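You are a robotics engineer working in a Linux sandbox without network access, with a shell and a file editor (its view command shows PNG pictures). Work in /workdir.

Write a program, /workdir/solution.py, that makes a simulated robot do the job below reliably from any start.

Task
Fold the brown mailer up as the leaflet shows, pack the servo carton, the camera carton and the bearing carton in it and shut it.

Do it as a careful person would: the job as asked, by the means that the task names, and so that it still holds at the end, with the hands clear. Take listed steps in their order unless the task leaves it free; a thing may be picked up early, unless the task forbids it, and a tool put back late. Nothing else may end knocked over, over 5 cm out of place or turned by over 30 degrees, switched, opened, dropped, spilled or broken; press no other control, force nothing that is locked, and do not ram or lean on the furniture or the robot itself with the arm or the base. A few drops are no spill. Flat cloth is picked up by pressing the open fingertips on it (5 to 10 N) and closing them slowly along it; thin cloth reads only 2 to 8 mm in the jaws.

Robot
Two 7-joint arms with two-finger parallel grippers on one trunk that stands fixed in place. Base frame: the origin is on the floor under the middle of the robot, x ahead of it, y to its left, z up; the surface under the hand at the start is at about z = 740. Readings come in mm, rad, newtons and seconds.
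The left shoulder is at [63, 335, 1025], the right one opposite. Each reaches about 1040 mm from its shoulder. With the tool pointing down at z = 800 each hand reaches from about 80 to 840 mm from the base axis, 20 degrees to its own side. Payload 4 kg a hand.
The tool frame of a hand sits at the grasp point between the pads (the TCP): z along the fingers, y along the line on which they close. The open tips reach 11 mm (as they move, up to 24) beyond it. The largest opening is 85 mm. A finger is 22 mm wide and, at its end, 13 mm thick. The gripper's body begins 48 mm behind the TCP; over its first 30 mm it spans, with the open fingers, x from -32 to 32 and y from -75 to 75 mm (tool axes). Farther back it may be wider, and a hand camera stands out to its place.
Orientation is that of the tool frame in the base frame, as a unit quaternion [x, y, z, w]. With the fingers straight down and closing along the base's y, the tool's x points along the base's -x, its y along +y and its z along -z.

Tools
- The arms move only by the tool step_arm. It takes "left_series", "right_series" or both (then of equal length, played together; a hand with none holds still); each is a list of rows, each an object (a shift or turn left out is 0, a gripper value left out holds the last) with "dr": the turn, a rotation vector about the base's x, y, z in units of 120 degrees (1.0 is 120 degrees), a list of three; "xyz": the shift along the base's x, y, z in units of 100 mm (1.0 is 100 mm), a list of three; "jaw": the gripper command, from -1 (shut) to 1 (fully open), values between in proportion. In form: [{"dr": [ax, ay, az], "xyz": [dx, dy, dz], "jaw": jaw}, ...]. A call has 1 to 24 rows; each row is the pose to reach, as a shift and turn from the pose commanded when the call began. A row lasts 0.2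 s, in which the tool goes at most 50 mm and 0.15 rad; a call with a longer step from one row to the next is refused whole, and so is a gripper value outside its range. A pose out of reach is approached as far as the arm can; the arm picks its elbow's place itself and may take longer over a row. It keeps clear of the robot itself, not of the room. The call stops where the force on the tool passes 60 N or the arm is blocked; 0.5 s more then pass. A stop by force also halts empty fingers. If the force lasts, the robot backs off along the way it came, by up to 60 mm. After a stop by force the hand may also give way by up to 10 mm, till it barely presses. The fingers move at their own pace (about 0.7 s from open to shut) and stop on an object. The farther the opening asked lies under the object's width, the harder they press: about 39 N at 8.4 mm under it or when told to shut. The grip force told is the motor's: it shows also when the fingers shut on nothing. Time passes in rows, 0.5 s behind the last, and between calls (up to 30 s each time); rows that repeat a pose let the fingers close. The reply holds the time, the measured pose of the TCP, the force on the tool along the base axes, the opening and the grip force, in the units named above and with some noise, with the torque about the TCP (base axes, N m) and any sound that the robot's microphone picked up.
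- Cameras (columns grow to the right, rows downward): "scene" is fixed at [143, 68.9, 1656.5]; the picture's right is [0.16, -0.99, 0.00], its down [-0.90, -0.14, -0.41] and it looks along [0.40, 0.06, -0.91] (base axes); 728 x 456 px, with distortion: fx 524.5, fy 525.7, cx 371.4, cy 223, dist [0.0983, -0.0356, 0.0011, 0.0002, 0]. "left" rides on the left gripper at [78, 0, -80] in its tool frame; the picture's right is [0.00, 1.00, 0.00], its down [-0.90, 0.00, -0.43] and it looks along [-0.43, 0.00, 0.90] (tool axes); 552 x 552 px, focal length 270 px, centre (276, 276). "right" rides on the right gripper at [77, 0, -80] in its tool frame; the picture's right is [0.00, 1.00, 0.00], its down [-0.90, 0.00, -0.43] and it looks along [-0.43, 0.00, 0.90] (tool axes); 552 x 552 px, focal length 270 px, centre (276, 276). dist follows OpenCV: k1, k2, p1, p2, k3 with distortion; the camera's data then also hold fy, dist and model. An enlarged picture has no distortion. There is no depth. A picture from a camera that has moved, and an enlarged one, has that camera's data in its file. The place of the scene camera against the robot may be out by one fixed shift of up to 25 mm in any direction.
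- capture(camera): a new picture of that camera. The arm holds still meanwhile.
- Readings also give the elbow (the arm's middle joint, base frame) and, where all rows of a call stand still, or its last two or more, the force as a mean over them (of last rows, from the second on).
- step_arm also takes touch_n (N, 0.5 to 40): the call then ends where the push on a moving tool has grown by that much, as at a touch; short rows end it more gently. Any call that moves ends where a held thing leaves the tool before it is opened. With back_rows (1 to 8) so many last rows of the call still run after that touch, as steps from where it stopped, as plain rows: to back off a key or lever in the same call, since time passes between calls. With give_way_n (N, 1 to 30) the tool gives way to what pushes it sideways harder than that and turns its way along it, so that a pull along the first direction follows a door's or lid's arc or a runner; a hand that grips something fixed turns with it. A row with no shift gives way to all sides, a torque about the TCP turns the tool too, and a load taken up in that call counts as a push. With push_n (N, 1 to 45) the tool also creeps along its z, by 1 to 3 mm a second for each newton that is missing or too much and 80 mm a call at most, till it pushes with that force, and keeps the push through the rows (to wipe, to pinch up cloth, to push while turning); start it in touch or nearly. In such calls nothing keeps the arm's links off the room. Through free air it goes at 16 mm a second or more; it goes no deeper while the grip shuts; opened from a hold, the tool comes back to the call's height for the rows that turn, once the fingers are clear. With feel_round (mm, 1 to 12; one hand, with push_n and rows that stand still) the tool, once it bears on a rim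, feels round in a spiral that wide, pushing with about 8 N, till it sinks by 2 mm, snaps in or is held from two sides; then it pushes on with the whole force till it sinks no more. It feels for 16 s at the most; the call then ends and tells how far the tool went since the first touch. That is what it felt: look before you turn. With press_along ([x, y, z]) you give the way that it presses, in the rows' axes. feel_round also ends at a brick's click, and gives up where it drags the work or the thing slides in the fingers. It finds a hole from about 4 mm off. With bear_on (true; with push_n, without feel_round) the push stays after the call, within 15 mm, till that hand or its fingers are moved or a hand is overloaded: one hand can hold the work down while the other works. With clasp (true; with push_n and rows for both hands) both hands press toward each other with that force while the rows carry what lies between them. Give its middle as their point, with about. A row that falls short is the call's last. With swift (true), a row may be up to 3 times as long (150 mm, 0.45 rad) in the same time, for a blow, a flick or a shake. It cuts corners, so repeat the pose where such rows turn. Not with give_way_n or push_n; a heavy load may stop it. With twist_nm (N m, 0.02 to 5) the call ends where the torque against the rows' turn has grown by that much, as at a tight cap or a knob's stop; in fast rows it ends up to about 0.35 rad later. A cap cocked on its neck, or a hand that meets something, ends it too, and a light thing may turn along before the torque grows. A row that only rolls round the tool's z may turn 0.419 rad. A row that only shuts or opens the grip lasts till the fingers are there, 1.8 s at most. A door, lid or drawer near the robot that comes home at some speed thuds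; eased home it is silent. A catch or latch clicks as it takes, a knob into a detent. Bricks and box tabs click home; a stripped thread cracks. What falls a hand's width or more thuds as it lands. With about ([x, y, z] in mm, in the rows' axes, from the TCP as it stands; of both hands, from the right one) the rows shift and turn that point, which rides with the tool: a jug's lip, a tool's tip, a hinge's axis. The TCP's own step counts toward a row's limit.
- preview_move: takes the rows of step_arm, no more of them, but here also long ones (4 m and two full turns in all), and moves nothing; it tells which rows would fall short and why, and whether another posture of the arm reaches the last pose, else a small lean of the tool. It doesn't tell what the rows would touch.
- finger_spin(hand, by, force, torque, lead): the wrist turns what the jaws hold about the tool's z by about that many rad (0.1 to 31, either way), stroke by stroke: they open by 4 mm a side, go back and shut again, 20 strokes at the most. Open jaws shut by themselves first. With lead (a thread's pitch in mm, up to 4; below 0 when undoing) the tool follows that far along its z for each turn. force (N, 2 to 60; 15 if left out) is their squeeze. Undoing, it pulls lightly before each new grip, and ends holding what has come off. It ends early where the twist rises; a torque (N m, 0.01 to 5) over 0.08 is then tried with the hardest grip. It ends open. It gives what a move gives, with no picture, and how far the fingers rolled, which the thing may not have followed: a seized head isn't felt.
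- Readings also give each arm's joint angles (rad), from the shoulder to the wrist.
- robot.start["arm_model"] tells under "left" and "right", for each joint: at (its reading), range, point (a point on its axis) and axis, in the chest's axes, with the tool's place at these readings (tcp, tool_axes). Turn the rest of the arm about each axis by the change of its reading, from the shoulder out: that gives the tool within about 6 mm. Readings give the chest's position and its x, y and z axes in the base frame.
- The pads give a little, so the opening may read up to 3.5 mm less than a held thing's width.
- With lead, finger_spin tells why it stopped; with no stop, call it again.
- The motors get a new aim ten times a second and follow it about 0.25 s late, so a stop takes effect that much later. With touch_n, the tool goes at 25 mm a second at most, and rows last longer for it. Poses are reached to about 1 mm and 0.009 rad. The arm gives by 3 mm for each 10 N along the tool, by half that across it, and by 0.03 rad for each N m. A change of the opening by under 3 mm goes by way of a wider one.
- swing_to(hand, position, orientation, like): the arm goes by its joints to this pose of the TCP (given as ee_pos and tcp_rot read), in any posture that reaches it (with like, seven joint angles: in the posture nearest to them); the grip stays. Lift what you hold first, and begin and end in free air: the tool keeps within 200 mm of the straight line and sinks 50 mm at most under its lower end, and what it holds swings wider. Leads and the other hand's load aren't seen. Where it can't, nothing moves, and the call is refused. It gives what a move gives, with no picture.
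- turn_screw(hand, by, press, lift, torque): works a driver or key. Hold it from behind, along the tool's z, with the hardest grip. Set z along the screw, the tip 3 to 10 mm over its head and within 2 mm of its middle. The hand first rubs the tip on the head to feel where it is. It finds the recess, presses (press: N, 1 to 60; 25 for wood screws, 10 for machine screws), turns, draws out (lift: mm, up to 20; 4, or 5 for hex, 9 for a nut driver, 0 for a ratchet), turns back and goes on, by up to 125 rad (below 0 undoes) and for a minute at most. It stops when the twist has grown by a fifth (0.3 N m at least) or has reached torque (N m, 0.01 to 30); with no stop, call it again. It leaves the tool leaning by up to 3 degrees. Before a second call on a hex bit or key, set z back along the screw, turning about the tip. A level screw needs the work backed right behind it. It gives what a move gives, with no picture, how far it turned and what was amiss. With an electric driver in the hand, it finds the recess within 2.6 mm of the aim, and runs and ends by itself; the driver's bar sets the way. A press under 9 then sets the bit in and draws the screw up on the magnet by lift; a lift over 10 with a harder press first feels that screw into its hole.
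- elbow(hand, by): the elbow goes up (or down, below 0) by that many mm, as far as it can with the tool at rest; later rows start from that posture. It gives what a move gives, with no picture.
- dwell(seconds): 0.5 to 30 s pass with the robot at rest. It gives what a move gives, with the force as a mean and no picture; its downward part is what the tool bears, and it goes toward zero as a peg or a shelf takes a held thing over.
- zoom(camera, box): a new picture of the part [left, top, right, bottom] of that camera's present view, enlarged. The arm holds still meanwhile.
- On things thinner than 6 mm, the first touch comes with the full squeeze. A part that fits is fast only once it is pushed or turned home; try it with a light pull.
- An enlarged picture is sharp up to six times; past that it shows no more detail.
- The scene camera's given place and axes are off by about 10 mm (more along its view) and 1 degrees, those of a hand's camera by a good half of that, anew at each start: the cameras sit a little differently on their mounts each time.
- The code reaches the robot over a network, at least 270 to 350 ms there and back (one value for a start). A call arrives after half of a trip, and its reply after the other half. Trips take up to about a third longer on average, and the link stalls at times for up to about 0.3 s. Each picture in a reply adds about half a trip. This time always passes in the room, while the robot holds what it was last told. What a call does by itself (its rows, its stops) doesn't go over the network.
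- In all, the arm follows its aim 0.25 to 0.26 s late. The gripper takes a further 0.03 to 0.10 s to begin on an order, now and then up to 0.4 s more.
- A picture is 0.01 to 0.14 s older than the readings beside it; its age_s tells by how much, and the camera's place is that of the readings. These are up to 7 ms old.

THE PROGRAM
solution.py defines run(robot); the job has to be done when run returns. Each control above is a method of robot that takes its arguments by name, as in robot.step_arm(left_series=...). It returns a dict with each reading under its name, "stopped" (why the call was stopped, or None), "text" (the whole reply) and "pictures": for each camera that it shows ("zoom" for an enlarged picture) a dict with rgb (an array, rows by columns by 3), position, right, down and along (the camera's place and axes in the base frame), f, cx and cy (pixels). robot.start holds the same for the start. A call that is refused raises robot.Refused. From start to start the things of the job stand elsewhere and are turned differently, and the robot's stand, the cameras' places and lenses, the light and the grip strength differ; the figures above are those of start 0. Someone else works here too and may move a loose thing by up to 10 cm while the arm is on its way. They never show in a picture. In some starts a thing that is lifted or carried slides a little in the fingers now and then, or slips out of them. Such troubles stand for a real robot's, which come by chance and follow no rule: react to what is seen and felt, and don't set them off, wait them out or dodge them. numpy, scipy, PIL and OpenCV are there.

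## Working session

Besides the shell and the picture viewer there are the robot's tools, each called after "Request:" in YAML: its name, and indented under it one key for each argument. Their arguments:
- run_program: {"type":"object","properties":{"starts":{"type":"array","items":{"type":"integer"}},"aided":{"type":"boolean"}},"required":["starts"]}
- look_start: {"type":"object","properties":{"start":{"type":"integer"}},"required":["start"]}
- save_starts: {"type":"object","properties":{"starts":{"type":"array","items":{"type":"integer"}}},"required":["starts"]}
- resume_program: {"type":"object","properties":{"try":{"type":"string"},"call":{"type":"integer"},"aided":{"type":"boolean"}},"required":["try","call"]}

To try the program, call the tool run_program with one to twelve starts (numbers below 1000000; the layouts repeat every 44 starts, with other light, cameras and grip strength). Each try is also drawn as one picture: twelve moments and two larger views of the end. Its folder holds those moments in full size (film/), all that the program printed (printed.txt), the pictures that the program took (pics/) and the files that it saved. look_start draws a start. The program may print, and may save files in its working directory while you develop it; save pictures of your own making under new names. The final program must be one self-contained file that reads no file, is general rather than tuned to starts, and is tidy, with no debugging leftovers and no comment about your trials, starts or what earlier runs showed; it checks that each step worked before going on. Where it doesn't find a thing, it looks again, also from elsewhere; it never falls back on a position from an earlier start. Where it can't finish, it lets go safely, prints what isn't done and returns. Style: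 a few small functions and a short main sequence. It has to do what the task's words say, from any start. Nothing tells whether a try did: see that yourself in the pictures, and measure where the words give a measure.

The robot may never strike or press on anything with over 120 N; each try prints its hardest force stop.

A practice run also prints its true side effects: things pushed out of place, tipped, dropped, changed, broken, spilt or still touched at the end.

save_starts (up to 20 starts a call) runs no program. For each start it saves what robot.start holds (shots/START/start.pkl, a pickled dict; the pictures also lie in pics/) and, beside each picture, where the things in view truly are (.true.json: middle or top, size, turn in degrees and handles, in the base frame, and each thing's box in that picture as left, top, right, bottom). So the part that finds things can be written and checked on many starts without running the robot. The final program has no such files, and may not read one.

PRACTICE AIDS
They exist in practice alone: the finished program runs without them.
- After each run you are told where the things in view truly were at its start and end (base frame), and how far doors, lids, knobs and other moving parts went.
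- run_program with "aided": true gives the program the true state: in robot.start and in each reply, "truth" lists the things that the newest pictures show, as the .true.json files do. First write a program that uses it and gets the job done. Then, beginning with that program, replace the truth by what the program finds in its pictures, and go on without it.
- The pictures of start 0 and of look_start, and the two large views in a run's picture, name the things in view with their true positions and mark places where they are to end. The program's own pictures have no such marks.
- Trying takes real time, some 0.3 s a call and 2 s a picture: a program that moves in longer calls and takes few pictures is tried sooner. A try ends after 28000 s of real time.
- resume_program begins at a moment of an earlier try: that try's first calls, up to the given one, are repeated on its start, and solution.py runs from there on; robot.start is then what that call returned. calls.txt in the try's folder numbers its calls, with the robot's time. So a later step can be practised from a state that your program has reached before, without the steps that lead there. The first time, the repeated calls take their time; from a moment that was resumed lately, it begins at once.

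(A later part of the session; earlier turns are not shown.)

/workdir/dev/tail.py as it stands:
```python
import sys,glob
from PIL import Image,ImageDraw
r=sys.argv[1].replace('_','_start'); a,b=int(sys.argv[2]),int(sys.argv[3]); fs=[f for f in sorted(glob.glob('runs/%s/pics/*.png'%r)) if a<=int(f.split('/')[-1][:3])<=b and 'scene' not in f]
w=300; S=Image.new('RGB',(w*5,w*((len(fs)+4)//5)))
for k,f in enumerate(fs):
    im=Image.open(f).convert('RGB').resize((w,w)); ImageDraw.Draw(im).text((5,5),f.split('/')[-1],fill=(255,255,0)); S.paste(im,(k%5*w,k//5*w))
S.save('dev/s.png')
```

```bash
cd /workdir && sed -n 800,1230p solution.py
```

```text
def parking(table, cartons, spots):
    """New places for the cartons that lie where the blank goes on these spots or the hands work, or are
    hard to get at; a carton stays unless the new place is clearly better."""
    blank = np.array([(x, y, 0) for x, y in BLANK_CORNERS[:9] + BLANK_CORNERS[:8:-1]])
    hands = (place(grid((-170, -110), (-50, 50), [0])[[0, 1, 3, 2]], spots[0]),
             place(grid((-100, 100), (-245, 245), [0])[[0, 1, 3, 2]], spots[-1]))
    clear = -depth_in(patches([*place(blank, spots), *hands]))
    reach = np.linalg.norm(MAP + (0, 0, 345) - shoulder(-1), axis=2)
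    needed = np.min([clear - 40, 700 - reach, table.elbow_room - 55], 0)
    ease = np.min([needed, table.elbow_room - 75, table.support - 28, reach - 280, MAP[..., 0] - 230], 0)
    places, moves = {name: carton.spot for name, carton in cartons.items()}, {}
    for name in sorted(places, key=lambda name: ease.flat[distance_to(places[name]).argmin()]):
        here = distance_to(places[name])
        apart = np.min([distance_to(spot) for other, spot in places.items() if other != name], 0) - 80
        best = (np.minimum(np.minimum(ease, apart), 12) - .02 * here).argmax()
        margin_here, margin_there = np.minimum(needed, apart).flat[[here.argmin(), best]]
        if margin_here < min(margin_there - 8, 0):
            places[name] = moves[name] = MAP.reshape(-1, 3)[best]
    return moves


# ---------------------------------------------------------------- finding things

OVERLOOK = pose(60, 20, 250, 0, 25, gap=85)  # from here a hand sees into the mailer, over its upright lid
LOOKOUT = pose(110, 100, 150, 0, 35, -90)  # from here it sees the mailer's back and side
NEARBY = grid(range(-120, 121, 8), range(-120, 121, 8), range(-32, 33, 4))
ANYWHERE = grid(range(220, 660, 12), range(-100, 420, 12), range(-180, 180, 6))


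def home(hand):
    return pose(370, 185 + 285 * hand.side, 280, gap=85)


def views_around(hand):
    """Pictures of the table from three sides."""
    s, views = hand.side, []
    for q in (pose(420, 130 + 110 * s, 150, 0, 25 * s, 180, 85), pose(430, 130 - 20 * s, 230, 0, 0, -90 * s, 85),
              pose(520, 130 + 150 * s, 260, -15, 0, 0, 85)):
        hand.travel(q)
        views.append(hand.view())
    hand.travel(home(hand))
    return views


def survey(rig):
    """Finds the blank, calibrates the cameras on it, and maps the mat."""
    rig.cameras = {name: Camera() for name in rig.cameras}
    for hand in rig.hands:
        hand.swing(home(hand))
    views = [rig.view('scene'), *views_around(rig.left), *views_around(rig.right)]
    mailer = rig.mailer = Mailer(0, 0, 0)
    mailer.spot = search(views[0:1] + views[2::3], mailer, ANYWHERE)
    if fit(views, mailer, list(rig.cameras.values()), (24, 20, 14, 14, 8, 8, 4, 3, 3))[0] < .7:
        raise Failed('the blank is not found')
    learn_casts(views, mailer)
    rig.table = Table(*mat_seen(views, mailer))


def locate(rig, views, spot):
    """Takes the mailer's place from these views if they show it well near this spot."""
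    trial = Mailer(*spot, rig.mailer.angles)
    trial.expected = rig.mailer.expected
    matched, doubt = fit(views, trial)
    if matched < .5 or doubt > 2.5:
        return False
    rig.mailer.spot, rig.mailer.angles = trial.spot, trial.angles
    return True


def look(rig, views):
    """Updates the mailer's place: from the first view if that will do, else by a search in all cameras."""
    if not locate(rig, views[:1], rig.mailer.spot):
        views = views + [rig.view(name) for name, camera in rig.cameras.items()
                         if camera not in [view.camera for view in views]]
        if not any(locate(rig, views, search(views, rig.mailer, spots))
                   for spots in (rig.mailer.spot + NEARBY, ANYWHERE)):
            raise Failed('the mailer is not seen')


def approach(hand, q, height=0):
    """Brings the hand over a pose in the mailer's frame, and looks where the mailer is now."""
    rig, q = hand.rig, q + shift(z=max(height - q[2], 0))
    before = rig.mailer.spot
    hand.travel(hand.placed(q))
    view = hand.view()
    look(rig, [view])
    if not rig.mailer.near(before, 20, 6):
        raise Failed('the mailer has been moved')
    if not rig.mailer.near(before, 3, 1):
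        hand.work(q)
    return view


def confirm(hand, crease, usual, least, steady=False):
    """Looks at a crease that has been folded; fails if it stands at less than the least angle.
    With steady, it also fails if the mailer has slid away from the folding finger."""
    rig, before = hand.rig, hand.rig.mailer.spot
    views = [hand.view(), rig.view('scene')]
    rig.mailer.expect({crease: usual}, 5)
    with contextlib.suppress(Failed):
        look(rig, views)
    rig.mailer.expect({crease: likeliest_angle(views, rig.mailer, rig.table, crease, usual)}, 5)
    look(rig, views)
    if rig.mailer.angles[crease] < least:
        raise Failed(f'the {crease} crease stands at {rig.mailer.angles[crease]:.0f} degrees')
    if steady and not rig.mailer.near(before, 9, 5):
        raise Failed('the mailer has slid away')


def seek_carton(hand, name, view):
    """Updates a carton's place from this view, or else from further ones."""
    rig = hand.rig
    likely = (rig.table.support > -30) * (distance_to(shoulder(hand.side)) < 850)
    if name in rig.cartons:
        likely = likely * np.where(distance_to(rig.cartons[name].spot) < 130, 1, .6)
    carton = find_carton(view, rig.mailer, name, likely)
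    for lookout in ((360, -100, 280), (480, 100, 280), (480, -200, 280), (330, 200, 280),
                    (350, -100, 160), (520, -120, 160)):
        if carton is None:
            hand.travel(pose(*lookout, gap=85), 280)
            carton = find_carton(hand.view(), rig.mailer, name, likely)
    if carton is None:
        raise Failed(f'the {name} carton is not found')
    rig.cartons[name] = carton


# ---------------------------------------------------------------- handling the cartons

def direction_to(hand, spot):
    x, y = spot[:2] - shoulder(hand.side)[:2]
    return np.degrees(np.arctan2(y, x))


def obstruction(mailer, q):
    """How many edge points of the mailer's upright panels lie where the open hand is at this pose."""
    rim = place(mailer.rim(), mailer.spot)
    x, y, z = ((rim[rim[:, 2] > 25] - q[:3]) @ tool_axes(q)).T
    fingers, body = (abs(x) < 18) & (abs(y) < 75) & (z < 0), (abs(x) < 45) & (abs(y) < 85) & (z < -55)
    return (fingers | body | (abs(x - 70) < 40) & (abs(y) < 35) & (z < -70)).sum()


def grip_on(hand, name, any_side):
    """The easiest pose in which to grip a carton; its gap is the carton's width there."""
    def cost(option):
        quarter, lean = option
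        off = wrap(yaw + 90 * quarter - direction_to(hand, vec(x, y)))
        return (abs(off + 20) + lean + 4 * strain(hand.side, [grip(*option)], (0, 0, 0))
                + 50 * obstruction(hand.rig.mailer, grip(*option)))

    def grip(quarter, lean):
        return Frame(x, y, yaw + 90 * quarter).at(0, 0, height - 10.5, -lean, gap=(width, length)[quarter % 2])

    length, width, height = CARTONS[name]
    x, y, yaw = hand.rig.cartons[name].spot
    quarters = range(0, 4, 1 if any_side or length == width else 2)
    return grip(*min(itertools.product(quarters, (8, 16, 24, 32) if any_side else [14]), key=cost))


def is_packed(rig, name):
    return rig.mailer.angles['left outer'] > 80 and (abs(rig.mailer.local(rig.cartons[name].spot)) < (50, 85)).all()


def pick(hand, name, any_side=False):
    """Takes a carton up, after a look at it from high up and another from close above."""
    cartons, still = hand.rig.cartons, 0
    for _ in range(8):
        before = cartons[name].spot
        hand.travel(with_gap(grip_on(hand, name, any_side), 85) + shift(z=30 if still else 85))
        seek_carton(hand, name, hand.view())
        if is_packed(hand.rig, name):
            raise Failed(f'the {name} carton has fallen into the mailer')
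        still = still + 1 if cartons[name].near(before, 12, 360) else 0
        if still == 2:
            break
    else:
        raise Failed(f'the {name} carton does not stay in its place')
    grip = grip_on(hand, name, any_side)
    hand.travel(with_gap(grip, grip[6] + 18) + shift(z=25))
    hand.move(with_gap(grip, grip[6] + 18), mm=10)
    hand.move(with_gap(grip, grip[6] - 10), rest=3)
    hand.load, hand.taken_at = name, grip
    hand.check_grip()
    hand.rise(grip[2] + 40)
    hand.check_grip()


def set_down(hand, q):
    """Lowers the held carton to this pose and lets go of it."""
    width = hand.reading('opening')
    hand.move(with_gap(q, width - 10) + shift(z=22), mm=20)
    hand.check_grip()
    hand.load = None
    hand.lower(with_gap(q, width - 10))
    hand.move(with_gap(hand.aim, width + 5), rest=2, sync=False)
    hand.rise(40)


def park(hand, name, spot):
    pick(hand, name, any_side=True)
    z, lean = hand.taken_at[2] + .5, np.hypot(*hand.taken_at[3:5])
    q = Frame(*spot[:2], direction_to(hand, spot) - 15).at(0, 0, z, -lean, gap=hand.aim[6])
    hand.travel(q + shift(z=40))
    set_down(hand, q)
    hand.rise(90)
    hand.rig.cartons[name] = Frame(*spot)


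def make_room(rig):
    """Moves the cartons that lie where the mailer is to go."""
    hand, table = rig.right, rig.table
    for _ in range(5):
        go_home(hand)
        view = hand.view()
        for name in CARTONS:
            seek_carton(hand, name, view)
        ways = [way_between(table, *ends) for ends in ((rig.mailer.spot, table.back_place),
                                                       (table.back_place, table.sides_place))]
        moves = parking(table, rig.cartons, np.vstack(ways))
        if not moves:
            return
        for name, spot in moves.items():
            park(hand, name, spot)
    raise Failed('the cartons stay in the way')


def fetch(hand, name, y):
    """Carries a carton low over the table and round the mailer, and lifts it before the front wall."""
    rig, mailer = hand.rig, hand.rig.mailer
    if hand.aim[2] > 200:
        hand.travel(hand.placed(pose(-20, 250, 240, gap=85)))
    easier_place = parking(rig.table, rig.cartons, [mailer.spot]).get(name)
    if easier_place is not None and mailer.local(rig.cartons[name].spot)[0] > -60:
        park(hand, name, easier_place)
    pick(hand, name)
    (here_x, here_y), z, held = mailer.local(hand.aim[:3]), hand.aim[2], hand.aim[6]
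    if hand.side * here_y > 110:
        hand.travel(hand.placed(pose(np.clip(here_x, -96, -20), 220, z, -14, gap=held)))
        hand.work(pose(-96, 150, z, -14, gap=held))
    hand.travel(mailer.at(-96, y, z, -14, gap=held))
    approach(hand, pose(-96, hand.side * y, 85, -14, gap=held))
    hand.check_grip()


def find_packed(hand, name):
    """A carton's x and y in the mailer's frame, and how far the carton reaches from there along both."""
    rig, view = hand.rig, approach(hand, OVERLOOK)
    floor = patches([place([(-40, -70, 0), (40, -70, 0), (40, 70, 0), (-40, 70, 0)], rig.mailer.spot)])
    carton = find_carton(view, rig.mailer, name, floor)
    if carton is None:
        rig.cartons[name] = Frame(*rig.mailer.at(-100, 0, 0)[:3])
        raise Failed(f'the {name} carton is not in the mailer')
    rig.cartons[name] = carton
    corners = place(carton_corners(name), (0, 0, carton.spot[2] - rig.mailer.spot[2]))
    return *rig.mailer.local(carton.spot), *corners.max(0)[:2]


def pull_back(hand, x, y, half_y):
    """Closes the fingers on a carton that lies in the tuck's way, and slides it toward the back wall."""
    mailer, y = hand.rig.mailer, np.clip(y, -14, 14)
    over = mailer.at(max(x, -24), y, 0, -8, gap=min(2 * half_y + 14, 75))
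    hand.travel(over + shift(z=100), 240)
    hand.move(over + shift(z=50), mm=20)
    hand.lower(over + shift(z=6))
    hand.move(with_gap(hand.aim, 28), rest=3, sync=False)
    hand.move(mailer.at(10, y, hand.aim[2], -8, gap=28), mm=8, sync=False)
    hand.move(with_gap(hand.aim, hand.reading('opening') + 5), rest=2, sync=False)
    hand.rise(40)
    hand.move(mailer.at(-15, 0, 100, -8, gap=hand.aim[6]))


def put_in(hand, name, y, z, lean=0):
    """Lets a carton go this high in the mailer, where the fingers clear the walls and its neighbours."""
    mailer, entry = hand.rig.mailer, np.clip(y, -14, 14)
    retire(hand.other)
    if not is_packed(hand.rig, name):
        fetch(hand, name, entry)
        hand.move(*[mailer.at(8, entry, height, -14, gap=hand.aim[6]) for height in (85, 65)], mm=25)
        set_down(hand, mailer.at(15, y, hand.taken_at[2] + z, -14, lean))
        hand.move(mailer.at(-15, 0, 100, -14, gap=hand.aim[6]))
    for tries_left in (2, 1, 0):
        x, y, half_x, half_y = find_packed(hand, name)
        if x - half_x > -38 or not tries_left:
            return
        pull_back(hand, x, y, half_y)


def slide_aside(hand, name, edge):
    """Pushes a packed carton straight and along the floor till its outer side lies at this y,
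    which leaves room for a wing."""
    def finger(y, z):
        return hand.rig.mailer.at(x, side * y, z, -12)

    side, clear = np.sign(edge), hand.rig.mailer.at(-15, 0, 100, -12)
    x, y, _, half = find_packed(hand, name)
    for slack in (-3, 4, 4):
        if side * y + half > abs(edge) - slack:
            return
        start, end = side * y - half - 19, abs(edge) - 11.3 - 2 * half
        hand.travel(clear, 240)
        hand.move(finger(start, 40), rest=1)
        hand.lower(finger(start, 9))
        hand.move(finger(end, hand.aim[2]), mm=8, rest=1)
        hand.move(finger(end - 3, hand.aim[2]), finger(end - 3, 40), clear)
        x, y, _, half = find_packed(hand, name)


# ---------------------------------------------------------------- folding

def retire(hand):
    """Takes a hand out of the other's way, to the side of the mailer."""
    hand.let_go()
    q = hand.placed(pose(-20, 220, 140, 0, 10))
    if not hand.is_at(q, 15):
        hand.travel(q)


def hold(hand, post, height, force=24):
    """Holds the mailer down with the fingertips at this pose."""
    if not np.array_equal(hand.post, post):
        hand.let_go()
        approach(hand, post, height)
        hand.work(post + shift(z=8), mm=25, sync=True)
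        hand.work(post, mm=4)
        hand.bear(force)
        hand.post = post
    hand.keep_bearing()


def hold_floor(hand):
    if not hand.bearing:
        retire(hand.other)
    hold(hand, pose(-8, 15, 5, -4, 15), 130, 34)


def hold_ridge(hand):
    """Takes a fresh hold on the top of a side wall, clear of the lid's way."""
    def astride(x, y, z):
        return pose(x, y, z, 0, 18, 90, 40)

    if not hand.bearing:
        retire(hand.other)
        retire(hand)
        hand.travel(hand.placed(astride(-25, 220, 140)))
        approach(hand, astride(-25, 105, 100))
        hand.work(astride(-25, 92, 69), mm=25)
    hand.let_go()
    hold(hand, astride(-15, 92, 61), 69, 30)


def lift_edge(hand, edge, out, length, azimuth):
    """Bends a flat panel up by pushing its free edge toward its crease and raising it along an arc."""
    def arc(angle, push):
        inward = length * (1 - cos(angle)) + push * cos(angle) - 11
        height = (length - .3 * push) * sin(angle) - sink * cos(angle)
        return pose(*(edge - vec(*out) * inward), height, azimuth=azimuth)

    push, sink = -7, 1.5
    approach(hand, arc(0, push), 90)
    hand.work(arc(0, push) + shift(z=7), mm=25, rest=1, sync=True)
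    hand.sync()
    for _ in range(13):
        hand.work(arc(0, push), mm=3, rest=2)
        against, bearing = hand.force()[:2] @ hand.rig.mailer.along(out[0], out[1] * hand.side), hand.force()[2]
        if against > 13 and (bearing > 3 or sink == 5):
            break
        sink = min(sink + np.clip(6 - bearing, 0, 5) / 3, 5)
        if bearing > 2 or (sink == 5 and push > -7):
            push = np.clip(push + np.clip(15 - against, 0, 7) / 1.2, 5, 22)
        elif sink == 5:  # the table ends short of the finger, so it feels for it closer to the panel
            push, sink = -2, 1.5
            hand.work(arc(0, -7) + shift(z=6), arc(0, push) + shift(z=6), mm=5, rest=1)
    hand.work(*[arc(angle, push) for angle in range(3, 61, 3)])
    hand.work(arc(60, -5), arc(30, -25))


def raise_front(rig):
    """Lifts the front wall's edge, then sweeps the wall well past upright so that it stays up."""
    def sweep(angle):
        overhang = max(cos(angle), 0)
        x = 62 + 46 * cos(angle) + sin(angle) + 15 * overhang
        return pose(-x, 45 * s, 1 + 46 * sin(angle) - cos(angle) - 8 * overhang, azimuth=azimuth)

    hand, post = roles_for_front(rig)
    s = np.sign(post[1])
    if rig.mailer.angles['front'] < 20:
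        hold(hand.other, pose(30, -27 * s, 6, 4, 18 * s, 0), 90, 34)
        lift_edge(hand, (-112, 30 * s), (-1, 0), 61, 180)
        confirm(hand, 'front', 25, 20)
    azimuth = easy_azimuth(hand, [(-130, 45 * s, 20), (-70, 45 * s, 50), (0, 45 * s, 130)])
    hold(hand.other, post, 45)
    approach(hand, sweep(22) + shift(x=-8), 60)
    hand.work(sweep(22) + shift(x=-8), mm=25, sync=True)
    hand.work(*map(sweep, range(24, 143, 6)), rest=2)
    hand.work(sweep(143), sweep(148))
    rig.wait(15)
    hand.work(*map(sweep, (140, 125, 110, 95, 80, 70)))
    hand.rise(105)
    hand.work(pose(0, 45 * s, 130, azimuth=azimuth, gap=60))
    rig.mailer.expect({'left front ear': -8, 'right front ear': -8}, 4)
    confirm(hand, 'front', 85, 68)
    clear_hands(rig)


def go_home(hand):
    hand.travel(home(hand), max(hand.rig.mailer.rim()[:, 2].max() + 30, 110))


def clear_hands(rig):
    """Takes both hands home, the one that holds the mailer down last."""
    for hand in sorted(rig.hands, key=lambda hand: hand.bearing):
        go_home(hand)


def carry(hand, spot):
    """Drags the mailer to this place, a quarter turn at a time: by its front wall, or by a locked side."""
    rig = hand.rig
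    for _ in range(5):
        if rig.mailer.near(spot, 20, 5):
            return
        clear_hands(rig)
        way = way_between(rig.table, rig.mailer.spot, spot)
        way = [Frame(*step) for step in way if abs(step[2] - way[0, 2]) < 100]
        s = min((1, -1), key=lambda s: abs(posture(hand.side, way[len(way) // 2].at(-53, 0, 42, azimuth=90 * s))[6]))
        locked = rig.mailer.angles[f'{hand.name} outer'] > 80
        pinch = pose(-28, 84.5 * hand.side, 44, -14) if locked else pose(-53, -35 * s, 42, azimuth=90 * s)
        mirrored = pinch * (1, hand.side, 1, 1, 1, hand.side, 1)
        approach(hand, with_gap(mirrored, 45), 100)
        hand.work(with_gap(mirrored, 45), mm=25, sync=True)
        hand.work(mirrored, rest=3)
```

```bash
cd /workdir && sed -n 1230,1560p solution.py
```

```text
        hand.work(mirrored, rest=3)
        hand.work(mirrored + shift(z=8))
        hand.move(*[step.at(*pinch + shift(z=8)) for step in way[1:]], way[-1].at(*pinch), mm=20, sync=False)
        hand.move(way[-1].at(*with_gap(pinch, 30)), rest=2)
        hand.rise(110)
        rig.mailer.spot = way[-1].spot
        look(rig, [hand.view()])
    raise Failed('the mailer does not stay where it is put')


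def raise_back(hand):
    """Lifts the tuck, pinches it and swings the lid with the back wall well past upright."""
    def arc(angle, gap=0):
        lean = -np.clip((angle - 85) / 2.2, 0, 26)
        radius = 160.2 + np.interp(angle, [0, 10, 45, 95, 135], [0, 2, 0, 0, 5])
        return pose(51 + radius * cos(angle) + 27 * sin(lean), 15, 1 + radius * sin(angle) + 27 * cos(lean),
                    lean, 0, -90, gap)

    rig, angles = hand.rig, hand.rig.mailer.angles
    first = np.clip(angles['back'] + .6 * angles['lid'], 0, 85)
    straddle = arc(first, 60) + shift(x=27 * cos(first), z=-17 * cos(first))
    if first + angles['tuck'] < 23:
        hold(hand.other, pose(5, -12, 5, -4, 15), 90, 34)
        lift_edge(hand, (266, 10), (1, 0), 54.6, 180)
        confirm(hand, 'tuck', 28, 23)
    hold(hand.other, pose(0, 190, 6.6, 0, 25, -90, 65), 90)
    approach(hand, straddle, straddle[2] + 90)
    hand.work(straddle, mm=25, sync=True)
    hand.work(arc(first, 60), mm=5)
    hand.work(arc(first), rest=3)
    hand.work(*[arc(angle) for angle in (3, 6, 9, 12, 16, *range(20, 143, 7), 144, 149) if angle > first])
    rig.wait(20)
    hand.work(*map(arc, range(132, 84, -7)))
    hand.work(arc(86, 60), rest=2, sync=True)
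    hand.rise(245)
    hand.work(pose(-10, 15, 245, azimuth=-90, gap=60))
    rig.mailer.expect({'lid': 7, 'tuck': 0, 'left wing': 0, 'right wing': 0}, 4)
    confirm(hand, 'back', 82, 72)
    clear_hands(rig)


def fold_ear(hand, wall):
    """Sweeps the ear of the front or back wall in over the floor with a leaning finger."""
    def sweep(angle, off=1):
        out, inward = vec(0, 1), vec(-s * sin(82), 0)
        x, y = ((s * 54, 92.6) + (30 * cos(angle) + off * sin(angle)) * out
                + (30 * sin(angle) - off * cos(angle)) * inward)
        return pose(x + s * 11 * np.clip(3 * cos(angle), -1, 1), y, 17, 0, 45)

    s, crease = 1 if wall == 'back' else -1, f'{hand.name} {wall} ear'
    hold_floor(hand.other)
    approach(hand, sweep(0, 19) + shift(y=50), 110)
    hand.work(sweep(0, 19) + shift(y=50, z=30), sweep(0, 19), sync=True)
    hand.lower_elbow()
    hand.work(*map(sweep, np.linspace(0, 155, 20)))
    hand.rig.wait(8)
    hand.work(*map(sweep, np.linspace(155, 90, 5)), sweep(90, 36))
    hand.work(sweep(90, 36) + shift(y=40, z=50), sync=True)
    hand.rig.mailer.expect({wall: 76}, 5)
    confirm(hand, crease, 88, 55, steady=True)


def square_walls(hand):
    """Pushes the front and back walls upright again, as folding the ears leans them out."""
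    def tip(x, y, z):
        return pose(x, y, z, 0, 45)

    hold_floor(hand.other)
    approach(hand, tip(-88, 72, 90))
    hand.work(tip(-88, 72, 40), sync=True)
    hand.work(tip(-61, 72, 40), mm=6, rest=1)
    hand.work(tip(-88, 72, 40), tip(-88, 170, 70), tip(125, 190, 110), tip(125, 112, 110), sync=True)
    hand.work(tip(54, 112, 110), mm=10, rest=1, sync=True)
    hand.work(tip(100, 112, 110), tip(100, 190, 110), mm=15, sync=True)
    hand.rig.mailer.expect({'front': 86}, 3)
    retire(hand)
    confirm(hand, 'back', 82, 72)


def raise_side(hand):
    """Lifts the side's inner wall, pinches it and pulls the outer wall up by it."""
    def arc(angle, gap=0):
        ridge = (angle + 90) / 2
        return pose(-10, 87.2 + 60.6 * cos(angle) + 5.4 * cos(ridge), 29 + 58.6 * sin(angle) + 5.4 * sin(ridge),
                    gap=gap)

    hold_floor(hand.other)
    if hand.rig.mailer.angles[f'{hand.name} inner'] < 18:
        lift_edge(hand, (-24, 212), (0, 1), 61.5, -90)
        confirm(hand, f'{hand.name} inner', 25, 18)
    approach(hand, pose(-10, 181, 11, gap=70), 70)
    hand.work(pose(-10, 181, 11, gap=70), mm=25, sync=True)
    hand.work(arc(0, 70), mm=5)
    hand.work(arc(0), rest=3)
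    hand.work(*map(arc, range(5, 91, 5)), rest=2)
    hand.work(arc(75), arc(60), arc(60, 50), rest=2)
    hand.rise(140)
    retire(hand)
    confirm(hand, f'{hand.name} outer', 42, 30)


def roll_side(hand):
    """Pushes the side upright, and rolls the inner wall over the ears with one finger while
    the other backs the outer wall."""
    def fork(out, z, lean, gap=0):
        return pose(-8, 87.2 + out + gap / 2 * cos(lean), z - gap / 2 * sin(lean), 0, lean, gap=gap)

    def rolled(angle):
        lean, behind = np.interp(angle, [60, 90, 135, 170], [40, 30, 15, 0]), np.interp(angle, [40, 60], [11.3, 0])
        out = -5.4 * sin(angle / 2) - 35 * sin(angle) + cos(angle) + behind * cos(lean)
        z = 61.6 + 5.4 * cos(angle / 2) + 35 * cos(angle) + sin(angle) - behind * sin(lean)
        room = np.interp(angle, [90, 135], [9, 1.5])
        return fork(out, z, lean, np.interp(angle, [15, 55], [0, 1]) * (room - out) / cos(lean))

    approach(hand, fork(135, 50, 40), 150)
    hand.work(fork(135, 50, 40), sync=True)
    hand.work(*[fork(10 + 101 * cos(angle), 101 * sin(angle) - 7, 40) for angle in range(35, 91, 5)], rest=1)
    hand.lower_elbow()
    hand.work(*map(rolled, np.linspace(4, 180, 48)), rest=1)
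    hand.work(with_gap(rolled(180), 0), rest=3)
    hand.lower_elbow()


def lock_side(hand):
    """Rolls the side in, then presses its ridge down and squeezes it till the tab clicks into the floor."""
    def astride(x, z, lean, gap):
        return pose(x, 88.2 - gap / 2, z, lean, gap=gap)

    rig, clicks = hand.rig, hand.rig.clicks
    hold_floor(hand.other)
    roll_side(hand)
    hand.work(astride(-8, 28, 0, 16), astride(33, 32, -37, 16), astride(33, 22, -37, 12), rest=2)
    for z in range(14, 0, -3):
        hand.work(astride(33, z, -37, 12), mm=2, rest=2)
        if hand.force()[2] > 9:
            break
    for depth in (9, 12, 15):
        squeezed = astride(33, z, -37, 0) + shift(y=-3.7)
        hand.work(astride(33, z, -37, 12), squeezed, rest=4)
        hand.work(squeezed - shift(z=depth), mm=2, rest=1)
        hand.work(astride(33, z - depth, -37, 13), rest=3)
        rig.wait(1)
        if rig.clicks > clicks:
            break
    hand.work(astride(33, 30, -37, 20), astride(-8, 90, 0, 30))
    retire(hand)
    locked = {'front ear': 90, 'back ear': 90, 'outer': 90, 'ridge': 85, 'inner': 95}
    locked = {f'{hand.name} {name}': angle for name, angle in locked.items()} | {'front': 86, 'back': 85}
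    rig.mailer.expect(locked, 1)
    confirm(hand, f'{hand.name} outer', 90, 82)
    rig.mailer.expect(locked, .8)


# ---------------------------------------------------------------- shutting

def look_from_behind(hand):
    hold_ridge(hand.other)
    if not hand.is_at(hand.placed(LOOKOUT)):
        hand.travel(hand.placed(LOOKOUT + shift(y=90)))
    approach(hand, LOOKOUT)


def fold_tuck(hand):
    """Pinches the tuck of the upright lid from the side and turns it forward about its crease."""
    def pinch(angle, gap=0, y=58):
        return pose(58 - 26 * sin(angle), y, 161 + 26 * cos(angle), 0, 90, 90 - angle, gap)

    hold_ridge(hand.other)
    approach(hand, OVERLOOK)
    hand.travel(hand.placed(pinch(0, 80, 150)), 240)
    hand.work(pinch(0, 80), mm=25, sync=True)
    hand.work(pinch(0), rest=3)
    hand.work(*map(pinch, range(4, 113, 6)), rest=1)
    hand.work(*map(pinch, range(104, 51, -6)))
    hand.work(pinch(56, 36), rest=2)
    hand.work(pinch(56, 36, 150), mm=25)
    hand.travel(hand.placed(OVERLOOK))
    confirm(hand, 'tuck', 52, 25)


def fold_wing(hand):
    """Bends a wing of the upright lid forward with one finger while the other backs the lid."""
    def fork(rear, out, gap):
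        return pose(rear - gap / 2, 83.2 + out, 105, 0, 60, -90, gap)

    def push(angle):
        pad = (np.interp(angle, [20, 45, 100, 130], (48, 45, 53, 57)) - 38 * sin(angle)
               + np.interp(angle, [75, 100, 130], [11.3, 0, -3]))
        gap = np.interp(angle, [20, 60], [0, 1]) * (np.interp(angle, [100, 140], [69, 58]) - pad)
        return fork(pad + gap, 38 * cos(angle) + sin(angle), gap)

    look_from_behind(hand)
    hand.travel(hand.placed(fork(105, 70, 0)))
    hand.work(fork(105, 38, 0), sync=True)
    hand.work(*map(push, np.linspace(0, 166, 41)), rest=1)
    hand.rig.wait(.5)
    hand.work(*map(push, np.linspace(158, 74, 10)), fork(77, 80, 50))
    hand.work(LOOKOUT + shift(y=70), sync=True)
    hand.travel(hand.placed(LOOKOUT))
    confirm(hand, f'{hand.name} wing', 90, 75, steady=True)


def shut(hand):
    """Tips the lid forward, guides the tuck in behind the front wall and presses the lid down."""
    def on_lid(slope, along, lean, gap, off=1, tilt=8):
        x = 55 - along * cos(slope) + off * sin(slope) - gap / 2 * cos(lean)
        z = 61.6 + along * sin(slope) + off * cos(slope) + gap / 2 * sin(lean) + 11 * sin(tilt)
        return pose(x, 15, z, lean, tilt, -90, gap)

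    def behind(slope, off=1):
        return on_lid(slope, 88, 0, 0, off + 11.3 * sin(slope), np.interp(slope, [45, 80], [8, 22]))

    rig = hand.rig
    look_from_behind(hand)
    rig.station = None
    rig.mailer.expect({'lid': 52}, 5)
    hand.work(behind(96, 17), mm=25)
    hand.work(*map(behind, np.linspace(96, 38, 15)), on_lid(32, 99, 0, 0), rest=1)
    hand.work(on_lid(37, 89, 0, 46), rest=3)
    hand.work(on_lid(37, 70, -18, 36), mm=3, rest=1)
    hand.work(*[on_lid(slope, 70, slope - 55, 36) for slope in range(35, 22, -2)], rest=1)
    hand.work(on_lid(18, 70, -18, 36), on_lid(14, 70, -5, 40), mm=3, rest=1)
    hand.other.let_go()
    hand.work(on_lid(11, 68, 0, 60), on_lid(7, 66, 0, 60), on_lid(-3, 66, 0, 60), mm=3, rest=2)
    rig.wait(5)
    hand.travel(hand.placed(LOOKOUT))
    rig.mailer.expect({'tuck': 88}, 1.5)
    confirm(hand, 'lid', 92, 85)


def square_ends(hand):
    """Pushes the back and front walls of the shut mailer upright."""
    look_from_behind(hand)
    for off, on, lean in ((84, 63, 25), (-82, -61, 0)):
        clear, pressed = (pose(x, 30, 50, 0, lean, -90) for x in (off, on))
        hand.travel(hand.placed(clear), 110)
        hand.work(pressed, mm=4, rest=2)
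        hand.work(clear)
    hand.travel(hand.placed(LOOKOUT))
    hand.rig.mailer.expect({'front': 90, 'back': 90}, 1.5)
    confirm(hand, 'lid', 92, 85)
    clear_hands(hand.rig)
# ---------------------------------------------------------------- the job

def draw_back(hand):
    """Puts a held carton back, opens the fingers, draws them off the work and takes them home."""
    hand.let_go()
    held, hand.load = hand.load and hand.reading('opening') > hand.aim[6] + 4, None
    if held:
        hand.travel(with_gap(hand.taken_at, hand.aim[6]) + shift(z=35), 100)
        set_down(hand, hand.taken_at + shift(z=1))
    hand.sync()
    q = with_gap(hand.aim, min(hand.reading('opening') + 12, 85))
    hand.move(q, rest=2)
    hand.move(q - shift(*tool_axes(q)[:, 2] * np.clip(200 - q[2], 0, 50)), mm=20)
    go_home(hand)


def back_off(rig):
    """Clears both hands of the work, the one that holds it down last."""
    for hand in sorted(rig.hands, key=lambda hand: hand.bearing):
        for clear in (draw_back, draw_back, lambda hand: hand.swing(home(hand))):
            try:
                clear(hand)
                break
            except Failed as why:
                print(f'backing off: {why}')


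def attempt(rig, step, arguments):
    """Does a step with the mailer in its place; where that fails, backs off and tries again."""
    for _ in range(5):
        try:
            if rig.station is not None:
                carry(rig.right, rig.station)
            return step(*arguments)
        except (Failed, ValueError, cv2.error) as why:
            print(f'{step.__name__}: {why}')
            back_off(rig)
    raise Failed(step.__name__)


def move_on(rig):
    """Takes the mailer to the place for the next folds."""
    rig.station = rig.table.sides_place if rig.mailer.angles['back'] > 60 else rig.table.back_place
    carry(rig.right, rig.station)


def list_steps(rig):
    """The parts of the job, each with the steps that do it."""
    left, right = rig.hands
    ears = [(fold_ear, hand, wall) for hand in rig.hands for wall in ('back', 'front')]
    return {
        'find the blank': [(survey, rig)],
        'raise the front wall': [(make_room, rig), (raise_front, rig)],
        'raise the back wall': [(make_room, rig), (move_on, rig), (raise_back, left)],
        'fold the ears in': [(move_on, rig), *ears, (square_walls, right)],
        'lock the side walls': [(raise_side, right), (raise_side, left), (lock_side, left), (lock_side, right)],
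        'pack the servo carton': [(put_in, right, 'servo', -12, 2.5), (slide_aside, right, 'servo', -65)],
        'pack the camera carton': [(put_in, right, 'camera', 36, 16.5, -15), (slide_aside, right, 'camera', 67)],
        'pack the bearing carton': [(put_in, right, 'bearing', -2, 19.5)],
        'fold the wings and the tuck': [(fold_wing, left), (fold_tuck, right), (fold_wing, right)],
        'shut the lid': [(shut, right), (square_ends, right)]}


def run(robot):
    rig = Rig(robot)
    to_do = list_steps(rig)
    try:
        for part, steps in list(to_do.items()):
            for step, *arguments in steps:
                attempt(rig, step, arguments)
            del to_do[part]
    except Failed:
        print('Not done:', ', '.join(to_do))
    else:
        print('The mailer is folded, packed and shut.')
```

```bash
cd /workdir && tail -n 75 runs/085_start747/calls.txt | cut -c1-220; ls runs/085_start747/pics | grep png | tail -n 22
```

```text
563 1190.4 s capture
564 1192.4 s step_arm
565 1196.7 s step_arm
566 1198.3 s step_arm
567 1200.9 s step_arm
568 1203.3 s step_arm
569 1205.1 s step_arm
570 1206.4 s step_arm
571 1209.6 s step_arm
572 1215.4 s dwell
573 1216.9 s step_arm
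574 1219.6 s step_arm
575 1219.9 s capture
576 1220.4 s capture
577 1225.7 s step_arm
578 1227.1 s step_arm
579 1241.9 s swing_to
580 1243.5 s step_arm
581 1257.5 s swing_to
582 1259.1 s step_arm
583 1260.9 s step_arm
584 1261.2 s capture
585 1262.9 s step_arm
586 1264.1 s step_arm
587 1264.4 s capture
588 1265.9 s step_arm
589 1266.9 s step_arm
590 1268.3 s step_arm
591 1270.3 s step_arm
592 1271.9 s step_arm
593 1273.5 s step_arm
594 1275.8 s swing_to
595 1276.9 s step_arm
596 1278.4 s step_arm
597 1279.8 s step_arm
598 1281.0 s step_arm
599 1296.7 s swing_to
600 1298.9 s step_arm
601 1300.9 s step_arm
602 1302.7 s step_arm
603 1316.9 s swing_to
604 1318.5 s step_arm
605 1320.2 s step_arm
606 1320.5 s capture
607 1322.0 s step_arm
608 1323.4 s step_arm
609 1324.6 s step_arm
610 1325.8 s step_arm
611 1326.1 s capture
612 1327.4 s step_arm
613 1328.8 s step_arm
614 1330.9 s step_arm
615 1332.1 s step_arm
616 1336.1 s step_arm
617 1338.0 s step_arm
618 1338.3 s capture
619 1339.8 s step_arm
620 1341.7 s step_arm
621 1343.1 s step_arm
622 1345.5 s step_arm
623 1346.7 s step_arm
624 1348.3 s step_arm
625 1350.1 s step_arm
626 1351.5 s step_arm
627 1354.0 s step_arm
628 1355.2 s step_arm
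629 1357.5 s step_arm
630 1360.3 s step_arm
631 1360.6 s capture
632 1361.2 s capture
633 1365.7 s step_arm
634 1367.0 s step_arm
635 1368.2 s step_arm
636 1384.0 s swing_to
637 1386.2 s step_arm
540_left.png
541_scene.png
550_left.png
553_left.png
560_right.png
575_right.png
576_scene.png
579_left.png
586_right.png
597_right.png
598_scene.png
601_left.png
606_right.png
618_right.png
619_scene.png
627_left.png
630_left.png
650_left.png
655_left.png
662_right.png
675_right.png
676_scene.png
```

View /workdir/runs/085_start747/film.png

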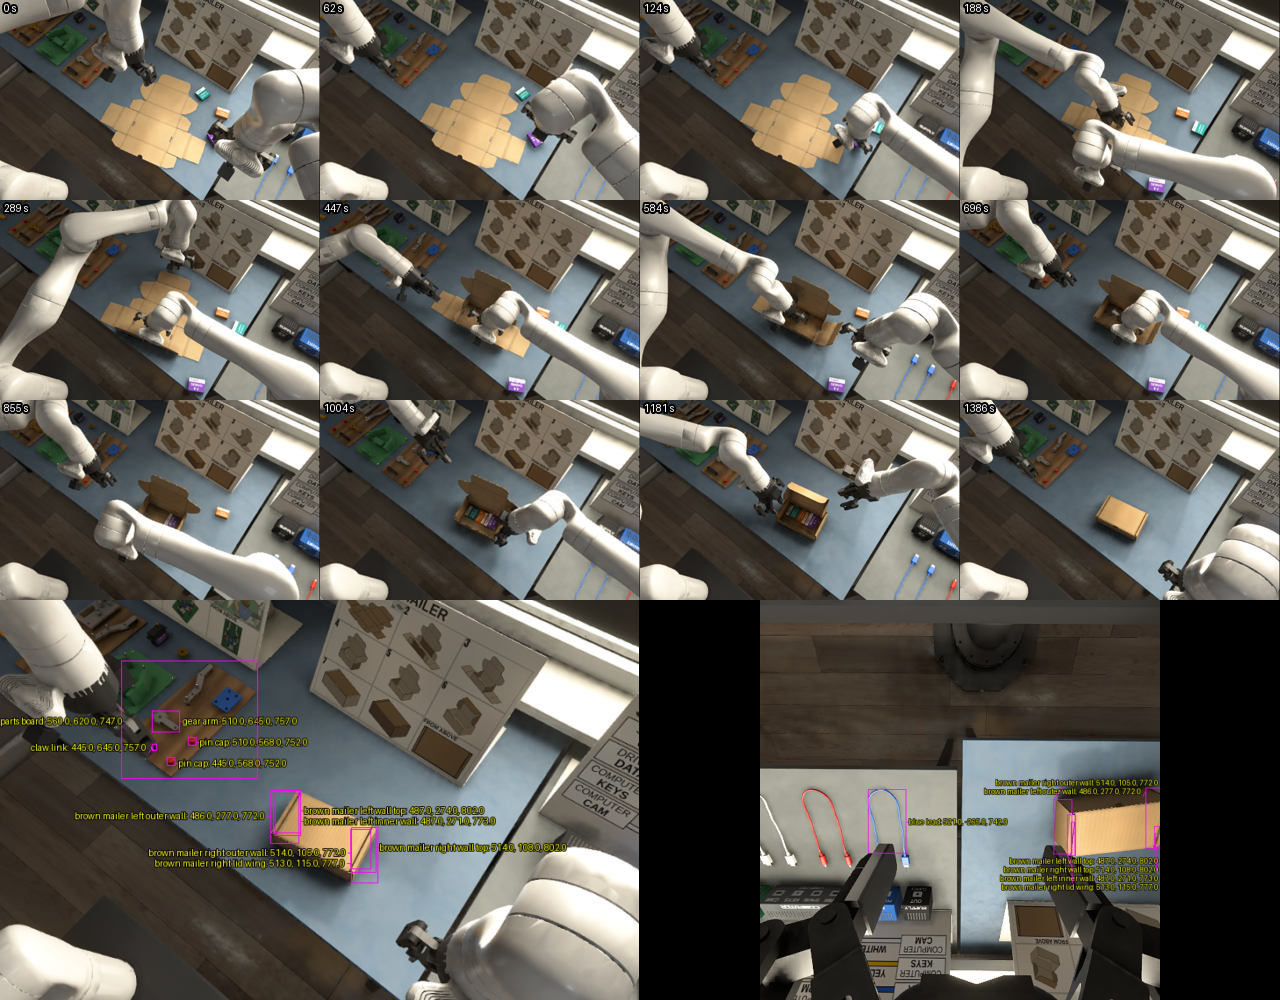

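```bash
cd /workdir && python3 dev/tail.py 085_747 615 676; grep -h -i "stop\|force" runs/08[2-5]_start*/calls.txt | head -20; head -5 runs/085_start713/calls.txt; cat dev/mk; ls dev/src dev | head -120
```

```text
1 2.6 s swing_to
2 6.3 s swing_to
3 6.6 s capture
4 9.0 s step_arm
5 9.3 s capture
#!/usr/bin/env python3
"""mk final | mk [first[:last]] [from=RUN] [fail=N]"""
import sys,glob,pickle,zlib,base64,os,time
os.chdir('/workdir')
src=''.join(open(f).read() for f in sorted(glob.glob('dev/src/*.py')))
args=sys.argv[1:]
if args!=['final']:
    o=dict(a.split('=') for a in args if '=' in a); r=([a for a in args if '=' not in a] or ['0:'])[0].split(':')+['']
    first=int(r[0] or 0); resume=None
    if 'from' in o:
        d=glob.glob('runs/'+o['from']+'*')[0]; n,s=pickle.loads(zlib.decompress(open(d+'/state%02d.pk'%first,'rb').read()))
        resume=(n,base64.b64encode(zlib.compress(pickle.dumps(s))).decode()); print('resume',os.path.basename(d),'call',n)
    src+='\nFIRST, LAST, MAXFAIL = %d, %s, %s\nRESUME = %r\n'%(first,r[1] or None,o.get('fail',3),resume)+open('dev/debug.py').read()
    if 'extra' in o: src+=open(o['extra']).read()
open('solution.py','w').write(src); compile(src,'solution.py','exec'); print(len(src.split('\n')),'lines',time.strftime('%H:%M'))
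dev:
J
L
base.py
blank.png
both
cdata.pk
cdata.py
ce_new.pk
ce_old.pk
ceval.py
cf.py
cg2.py
cgate.pk
cgate.py
chk.py
cisl.pk
cisl.py
clear.py
clib.py
cnew.py
col.py
cpatch.pk
cset.py
cset_A.pk
cset_B.pk
cset_C.pk
cset_D.pk
cset_E.pk
cset_F.pk
cset_base.pk
cshow.py
csweep.py
ctry.py
cval.py
debug.py
e1.py
e2.py
e3.py
e4.py
e5.py
e6.py
e7.py
e8.py
e9.py
ed.py
final_071.py
final_075.py
final_078.py
final_080.py
final_081.py
k1.py
k2.py
k3.py
k4.py
k5.py
k6.py
k7.py
k8.py
k9.py
kin.py
lay.py
layouts.pk
leaf.png
lg
lib.pk
lib0.py
lib1.py
light.py
mk
mklib.py
nudge.py
o1.py
o10.py
o11.py
o12.py
o13.py
o14.py
o2.py
o3.py
o4.py
o5.py
o6.py
o7.py
o8.py
o9.py
off.py
outl.py
ov.py
p
plan.py
pp.py
rect.png
rect.py
s.png
s1.png
sheet.py
sheet0.png
sheet1.png
sheet2.png
sheet3.png
sim.pk
sim.py
src
src_054
src_057
src_058
src_060
src_067
src_069
src_071
src_074
src_076
src_078
src_079
src_081pre
steps.py
steps_050.py
summ.py
t_survey.py
```

View /workdir/dev/s.png

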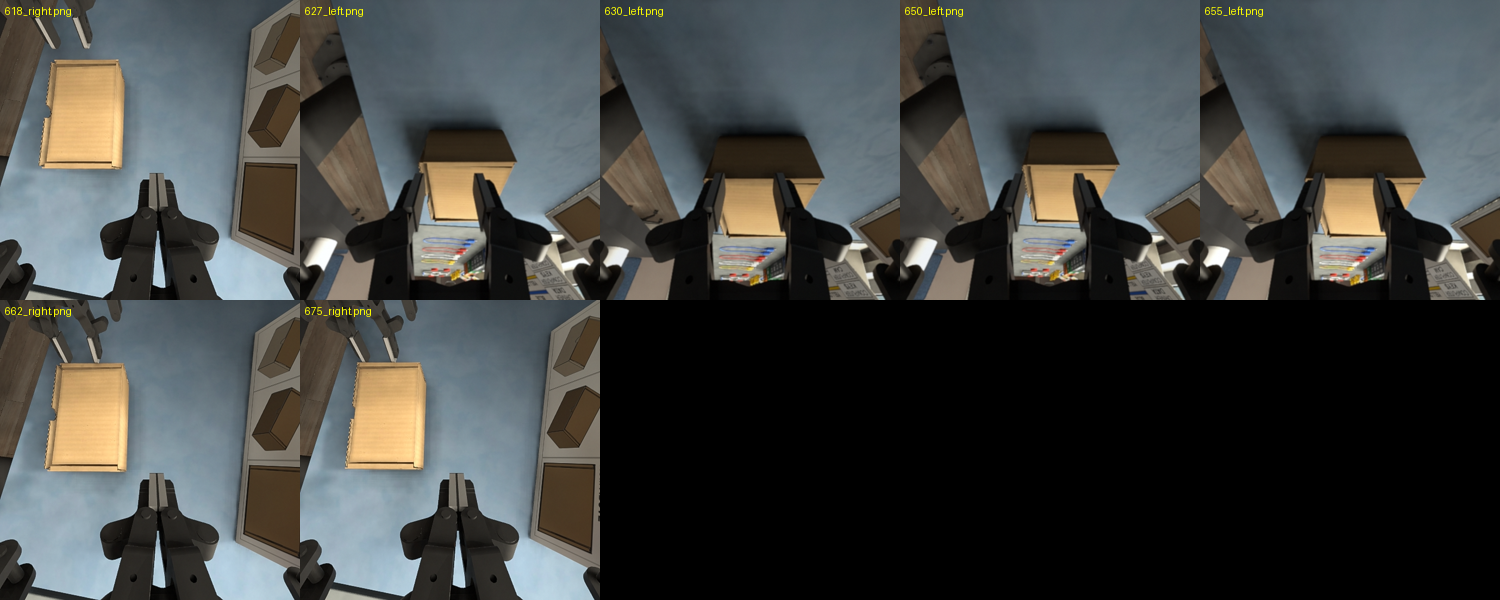

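```bash
cd /workdir && cat dev/debug.py; ls dev/src; cat dev/L dev/J dev/lg dev/p 2>/dev/null | head -60
```

```text
# ================================================================ DEBUG
import pickle, base64, zlib, time
np.set_printoptions(precision=1, suppress=True, linewidth=200)
class D: n = 0; truth = {}; cur = []; rig = None; states = {}
def log(*a):
    with open('log.txt', 'a') as f: print('#%d' % D.n, *a, file=f)
_call = Rig.call
def call(self, tool, **kw):
    D.n += 1
    r = _call(self, tool, **kw)
    for t in r.get('truth') or []: D.truth[t['name']] = t | {'n': D.n}
    if r.get('stopped') and 'held thing' not in r['stopped']: log('STOP', r['stopped'][:100], *[local(h) for h in self.hands])
    elif r.get('stopped'): log('held-stop')
    if 'left_ee_pos' in r and tool != 'capture':
        with open('trace.pk', 'ab') as f: pickle.dump((D.n, tool, kw, {k: r[k] for k in r if k.startswith(('left_', 'right_', 'stopped'))}), f)
        with open('joints.txt', 'a') as f: print('#%d' % D.n, tool[:5], *['%s %s e%d' % (local(h), np.degrees(h.reading('joint angles')).round().astype(int), h.reading('elbow')[2] - 1025) for h in self.hands], sep=' | ', file=f)
    for l in r['text'].split('\n'):
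        if 'heard' in l: log('HEARD', l[:100])
    return r
Rig.call = call
def local(h):
    m = h.rig.mailer; q = h.measured(); return '%s F%s' % (place([(*(q[:2] - m.spot[:2]), q[2])], (0, 0, -m.spot[2]))[0].round().astype(int), h.force().round().astype(int))
def tname(c):
    c = {'front': 'front wall', 'back': 'back wall', 'tuck': 'tuck flap'}.get(c, c)
    return 'brown mailer ' + c.replace('wing', 'lid wing').replace('outer', 'outer wall').replace('inner', 'inner wall').replace('ridge', 'wall top')
def short(c): return ''.join(w[0] for w in c.split()).upper() + ('' if ' ' in c else c[1])
def tspot():
    t = D.truth.get('brown mailer')
    return None if t is None else vec(*t['centre'][:2], wrap(t['yaw'] + 90))
def angles(rig):
    out = []
    for c in CREASES:
        t = D.truth.get(tname(c)); e = rig.mailer.angles[c]
        if t and D.n - t['n'] < 4 and (abs(t['now']) > 2.5 or abs(e) > 2.5): out.append('%s %.0f/%.0f' % (short(c), t['now'], e))
    return ' '.join(out)
_fit = fit
def fit(views, mailer, *a):
    q = _fit(views, mailer, *a); t = tspot()
    log('  fit', len(views), 'm %.2f d %.1f' % q, mailer.spot, '' if t is None else 'err %s %s' % (wrap(mailer.spot - t), '' if D.n - D.truth['brown mailer']['n'] < 3 else 'old'))
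    return q
_confirm = confirm
def confirm(hand, crease, *a, **k):
    try: _confirm(hand, crease, *a, **k)
    finally: log(' confirm', crease, '%.0f' % hand.rig.mailer.angles[crease], '|', angles(hand.rig))
_find = find_carton
def find_carton(views, mailer, name, within):
    c = _find(views, mailer, name, within); t = D.truth.get(name + ' carton')
    log('  carton', name, c and c.spot, 'err', c and t and np.r_[c.spot[:2] - t['centre'][:2], wrap(c.spot[2] - t['yaw'], 90 if name == 'camera' else 180)],
        t and tspot() is not None and ('in', place([(*(t['centre'][:2] - tspot()[:2]), t['centre'][2] - 740)], (0, 0, -tspot()[2]))[0], t.get('tilt')))
    return c
def state(rig):
    return dict(cams={k: (c.error, c.cast) for k, c in rig.cameras.items()}, m=(rig.mailer.spot, dict(rig.mailer.angles), dict(rig.mailer.expected)),
                cartons={k: c.spot for k, c in rig.cartons.items()}, table=rig.table and dict(vars(rig.table)),
                station=rig.station, hands=[(h.bearing, h.post, h.aim) for h in rig.hands])
def restore(rig, s):
    for k, (e, c) in s['cams'].items(): rig.cameras[k].error, rig.cameras[k].cast = e, c
    rig.mailer.spot, rig.mailer.angles, rig.mailer.expected = s['m']
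    rig.cartons = {k: Frame(*v) for k, v in s['cartons'].items()}
    rig.table = Table.__new__(Table); vars(rig.table).update(s['table'])
    rig.station = s.get('station')
    for h, v in zip(rig.hands, s['hands']): h.bearing, h.post, h.aim = v
_steps = list_steps
def list_steps(rig):
    D.rig = rig; steps = sum(_steps(rig).values(), []); D.steps = steps
    if RESUME: D.n = RESUME[0]; restore(rig, pickle.loads(zlib.decompress(base64.b64decode(RESUME[1]))))
    D.k = FIRST
    return {'%d %s' % (k, s[0].__name__): [s] for k, s in list(enumerate(steps))[FIRST:LAST]}
_attempt = attempt
def attempt(rig, step, arguments, *a):
    log('STEP', D.k, step.__name__, *[getattr(a, 'name', a) for a in arguments if a is not rig], 't=%.0f' % rig.reply['clock'], time.strftime('%H:%M:%S'))
    if D.k: open('state%02d.pk' % D.k, 'wb').write(zlib.compress(pickle.dumps((D.n, state(rig)))))
    D.k += 1
    _attempt(rig, step, arguments, *a)
    if step is survey: log('places', rig.table.back_place, rig.table.sides_place, *[c.error for c in rig.cameras.values()])
_back = back_off
def back_off(rig):
    import sys
    log('FAILED', str(sys.exc_info()[1])[:150], *[local(h) for h in rig.hands], *[np.degrees(h.reading('joint angles')).round() for h in rig.hands])
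    D.fails = getattr(D, 'fails', 0) + 1
    if D.fails > MAXFAIL:
        rig.view('scene'); log('angles', angles(rig)); raise StopIteration
    _back(rig)
_run = run
def run(robot):
    try: _run(robot)
    except StopIteration: print('debug stop')
    log('END t=%.0f' % D.rig.reply['clock'], time.strftime('%H:%M:%S'))
_work = Hand.work
def work(self, *way, **k):
    _work(self, *way, **k)
    e = wrap(self.measured() - self.placed(way[-1]))[:6]
    if self.is_free() and abs(e).max() > 8: log('SHORT', self.name, e.round(), self.joints().round())
Hand.work = work
_pull = pull_back
def pull_back(hand, *a):
    log('PULL', vec(*a)); _pull(hand, *a)
_lower = Hand.lower
def lower(self, q):
    _lower(self, q)
    if self.aim[2] > q[2] + 1: log('LOWER', '%.1f over' % (self.aim[2] - q[2]), local(self))
Hand.lower = lower
a_geometry.py
b_vision.py
c_hands.py
d_plan.py
e_look.py
f_cartons.py
g_fold.py
h_main.py
#!/bin/bash
# L RUN_start FROMSTEP [regex to drop]
awk -v p="STEP $2 " 'index($0,p){f=1} f' /workdir/runs/$1/log.txt | grep -vE "${3:-  fit|held-stop}" | sed -E 's/\[ *-?[0-9]+\.( +-?[0-9]+\.){6} *\]//g; s/ +/ /g; s/\[ /[/g; s/\(.in., array\(//; s/ t=.*//' | cut -c1-${W:-150}
#!/bin/bash
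awk -F'#' -v a=$2 -v b=$3 '{split($2,x," "); if (x[1]>=a && x[1]<=b) print}' /workdir/runs/$1/joints.txt | if [ -z "$4" ]; then sed -E 's/\[ *-?[0-9]+( +-?[0-9]+){6} *\] e-?[0-9]+//g'; else cat; fi | sed -E 's/ +/ /g; s/\[ /[/g; s/step_ \| //' | cut -c1-190
#!/bin/bash
# lg RUNPREFIX [regex]
for d in $(ls -d /workdir/runs/$1* | sort -V); do echo "== $(basename $d)"; cut -c1-${W:-190} $d/log.txt | grep -E "${2:-.}"; done; date +%H:%M
#!/bin/bash
r=$(ls -d /workdir/runs/* | sort -V | tail -${1:-1})
for d in $r; do echo "== $d"; cat $d/printed.txt | sed 's/; the commanded pose now lies.*//; s/the force on the tool changed by as much as was asked/touch/' | cut -c1-400; done; date
```

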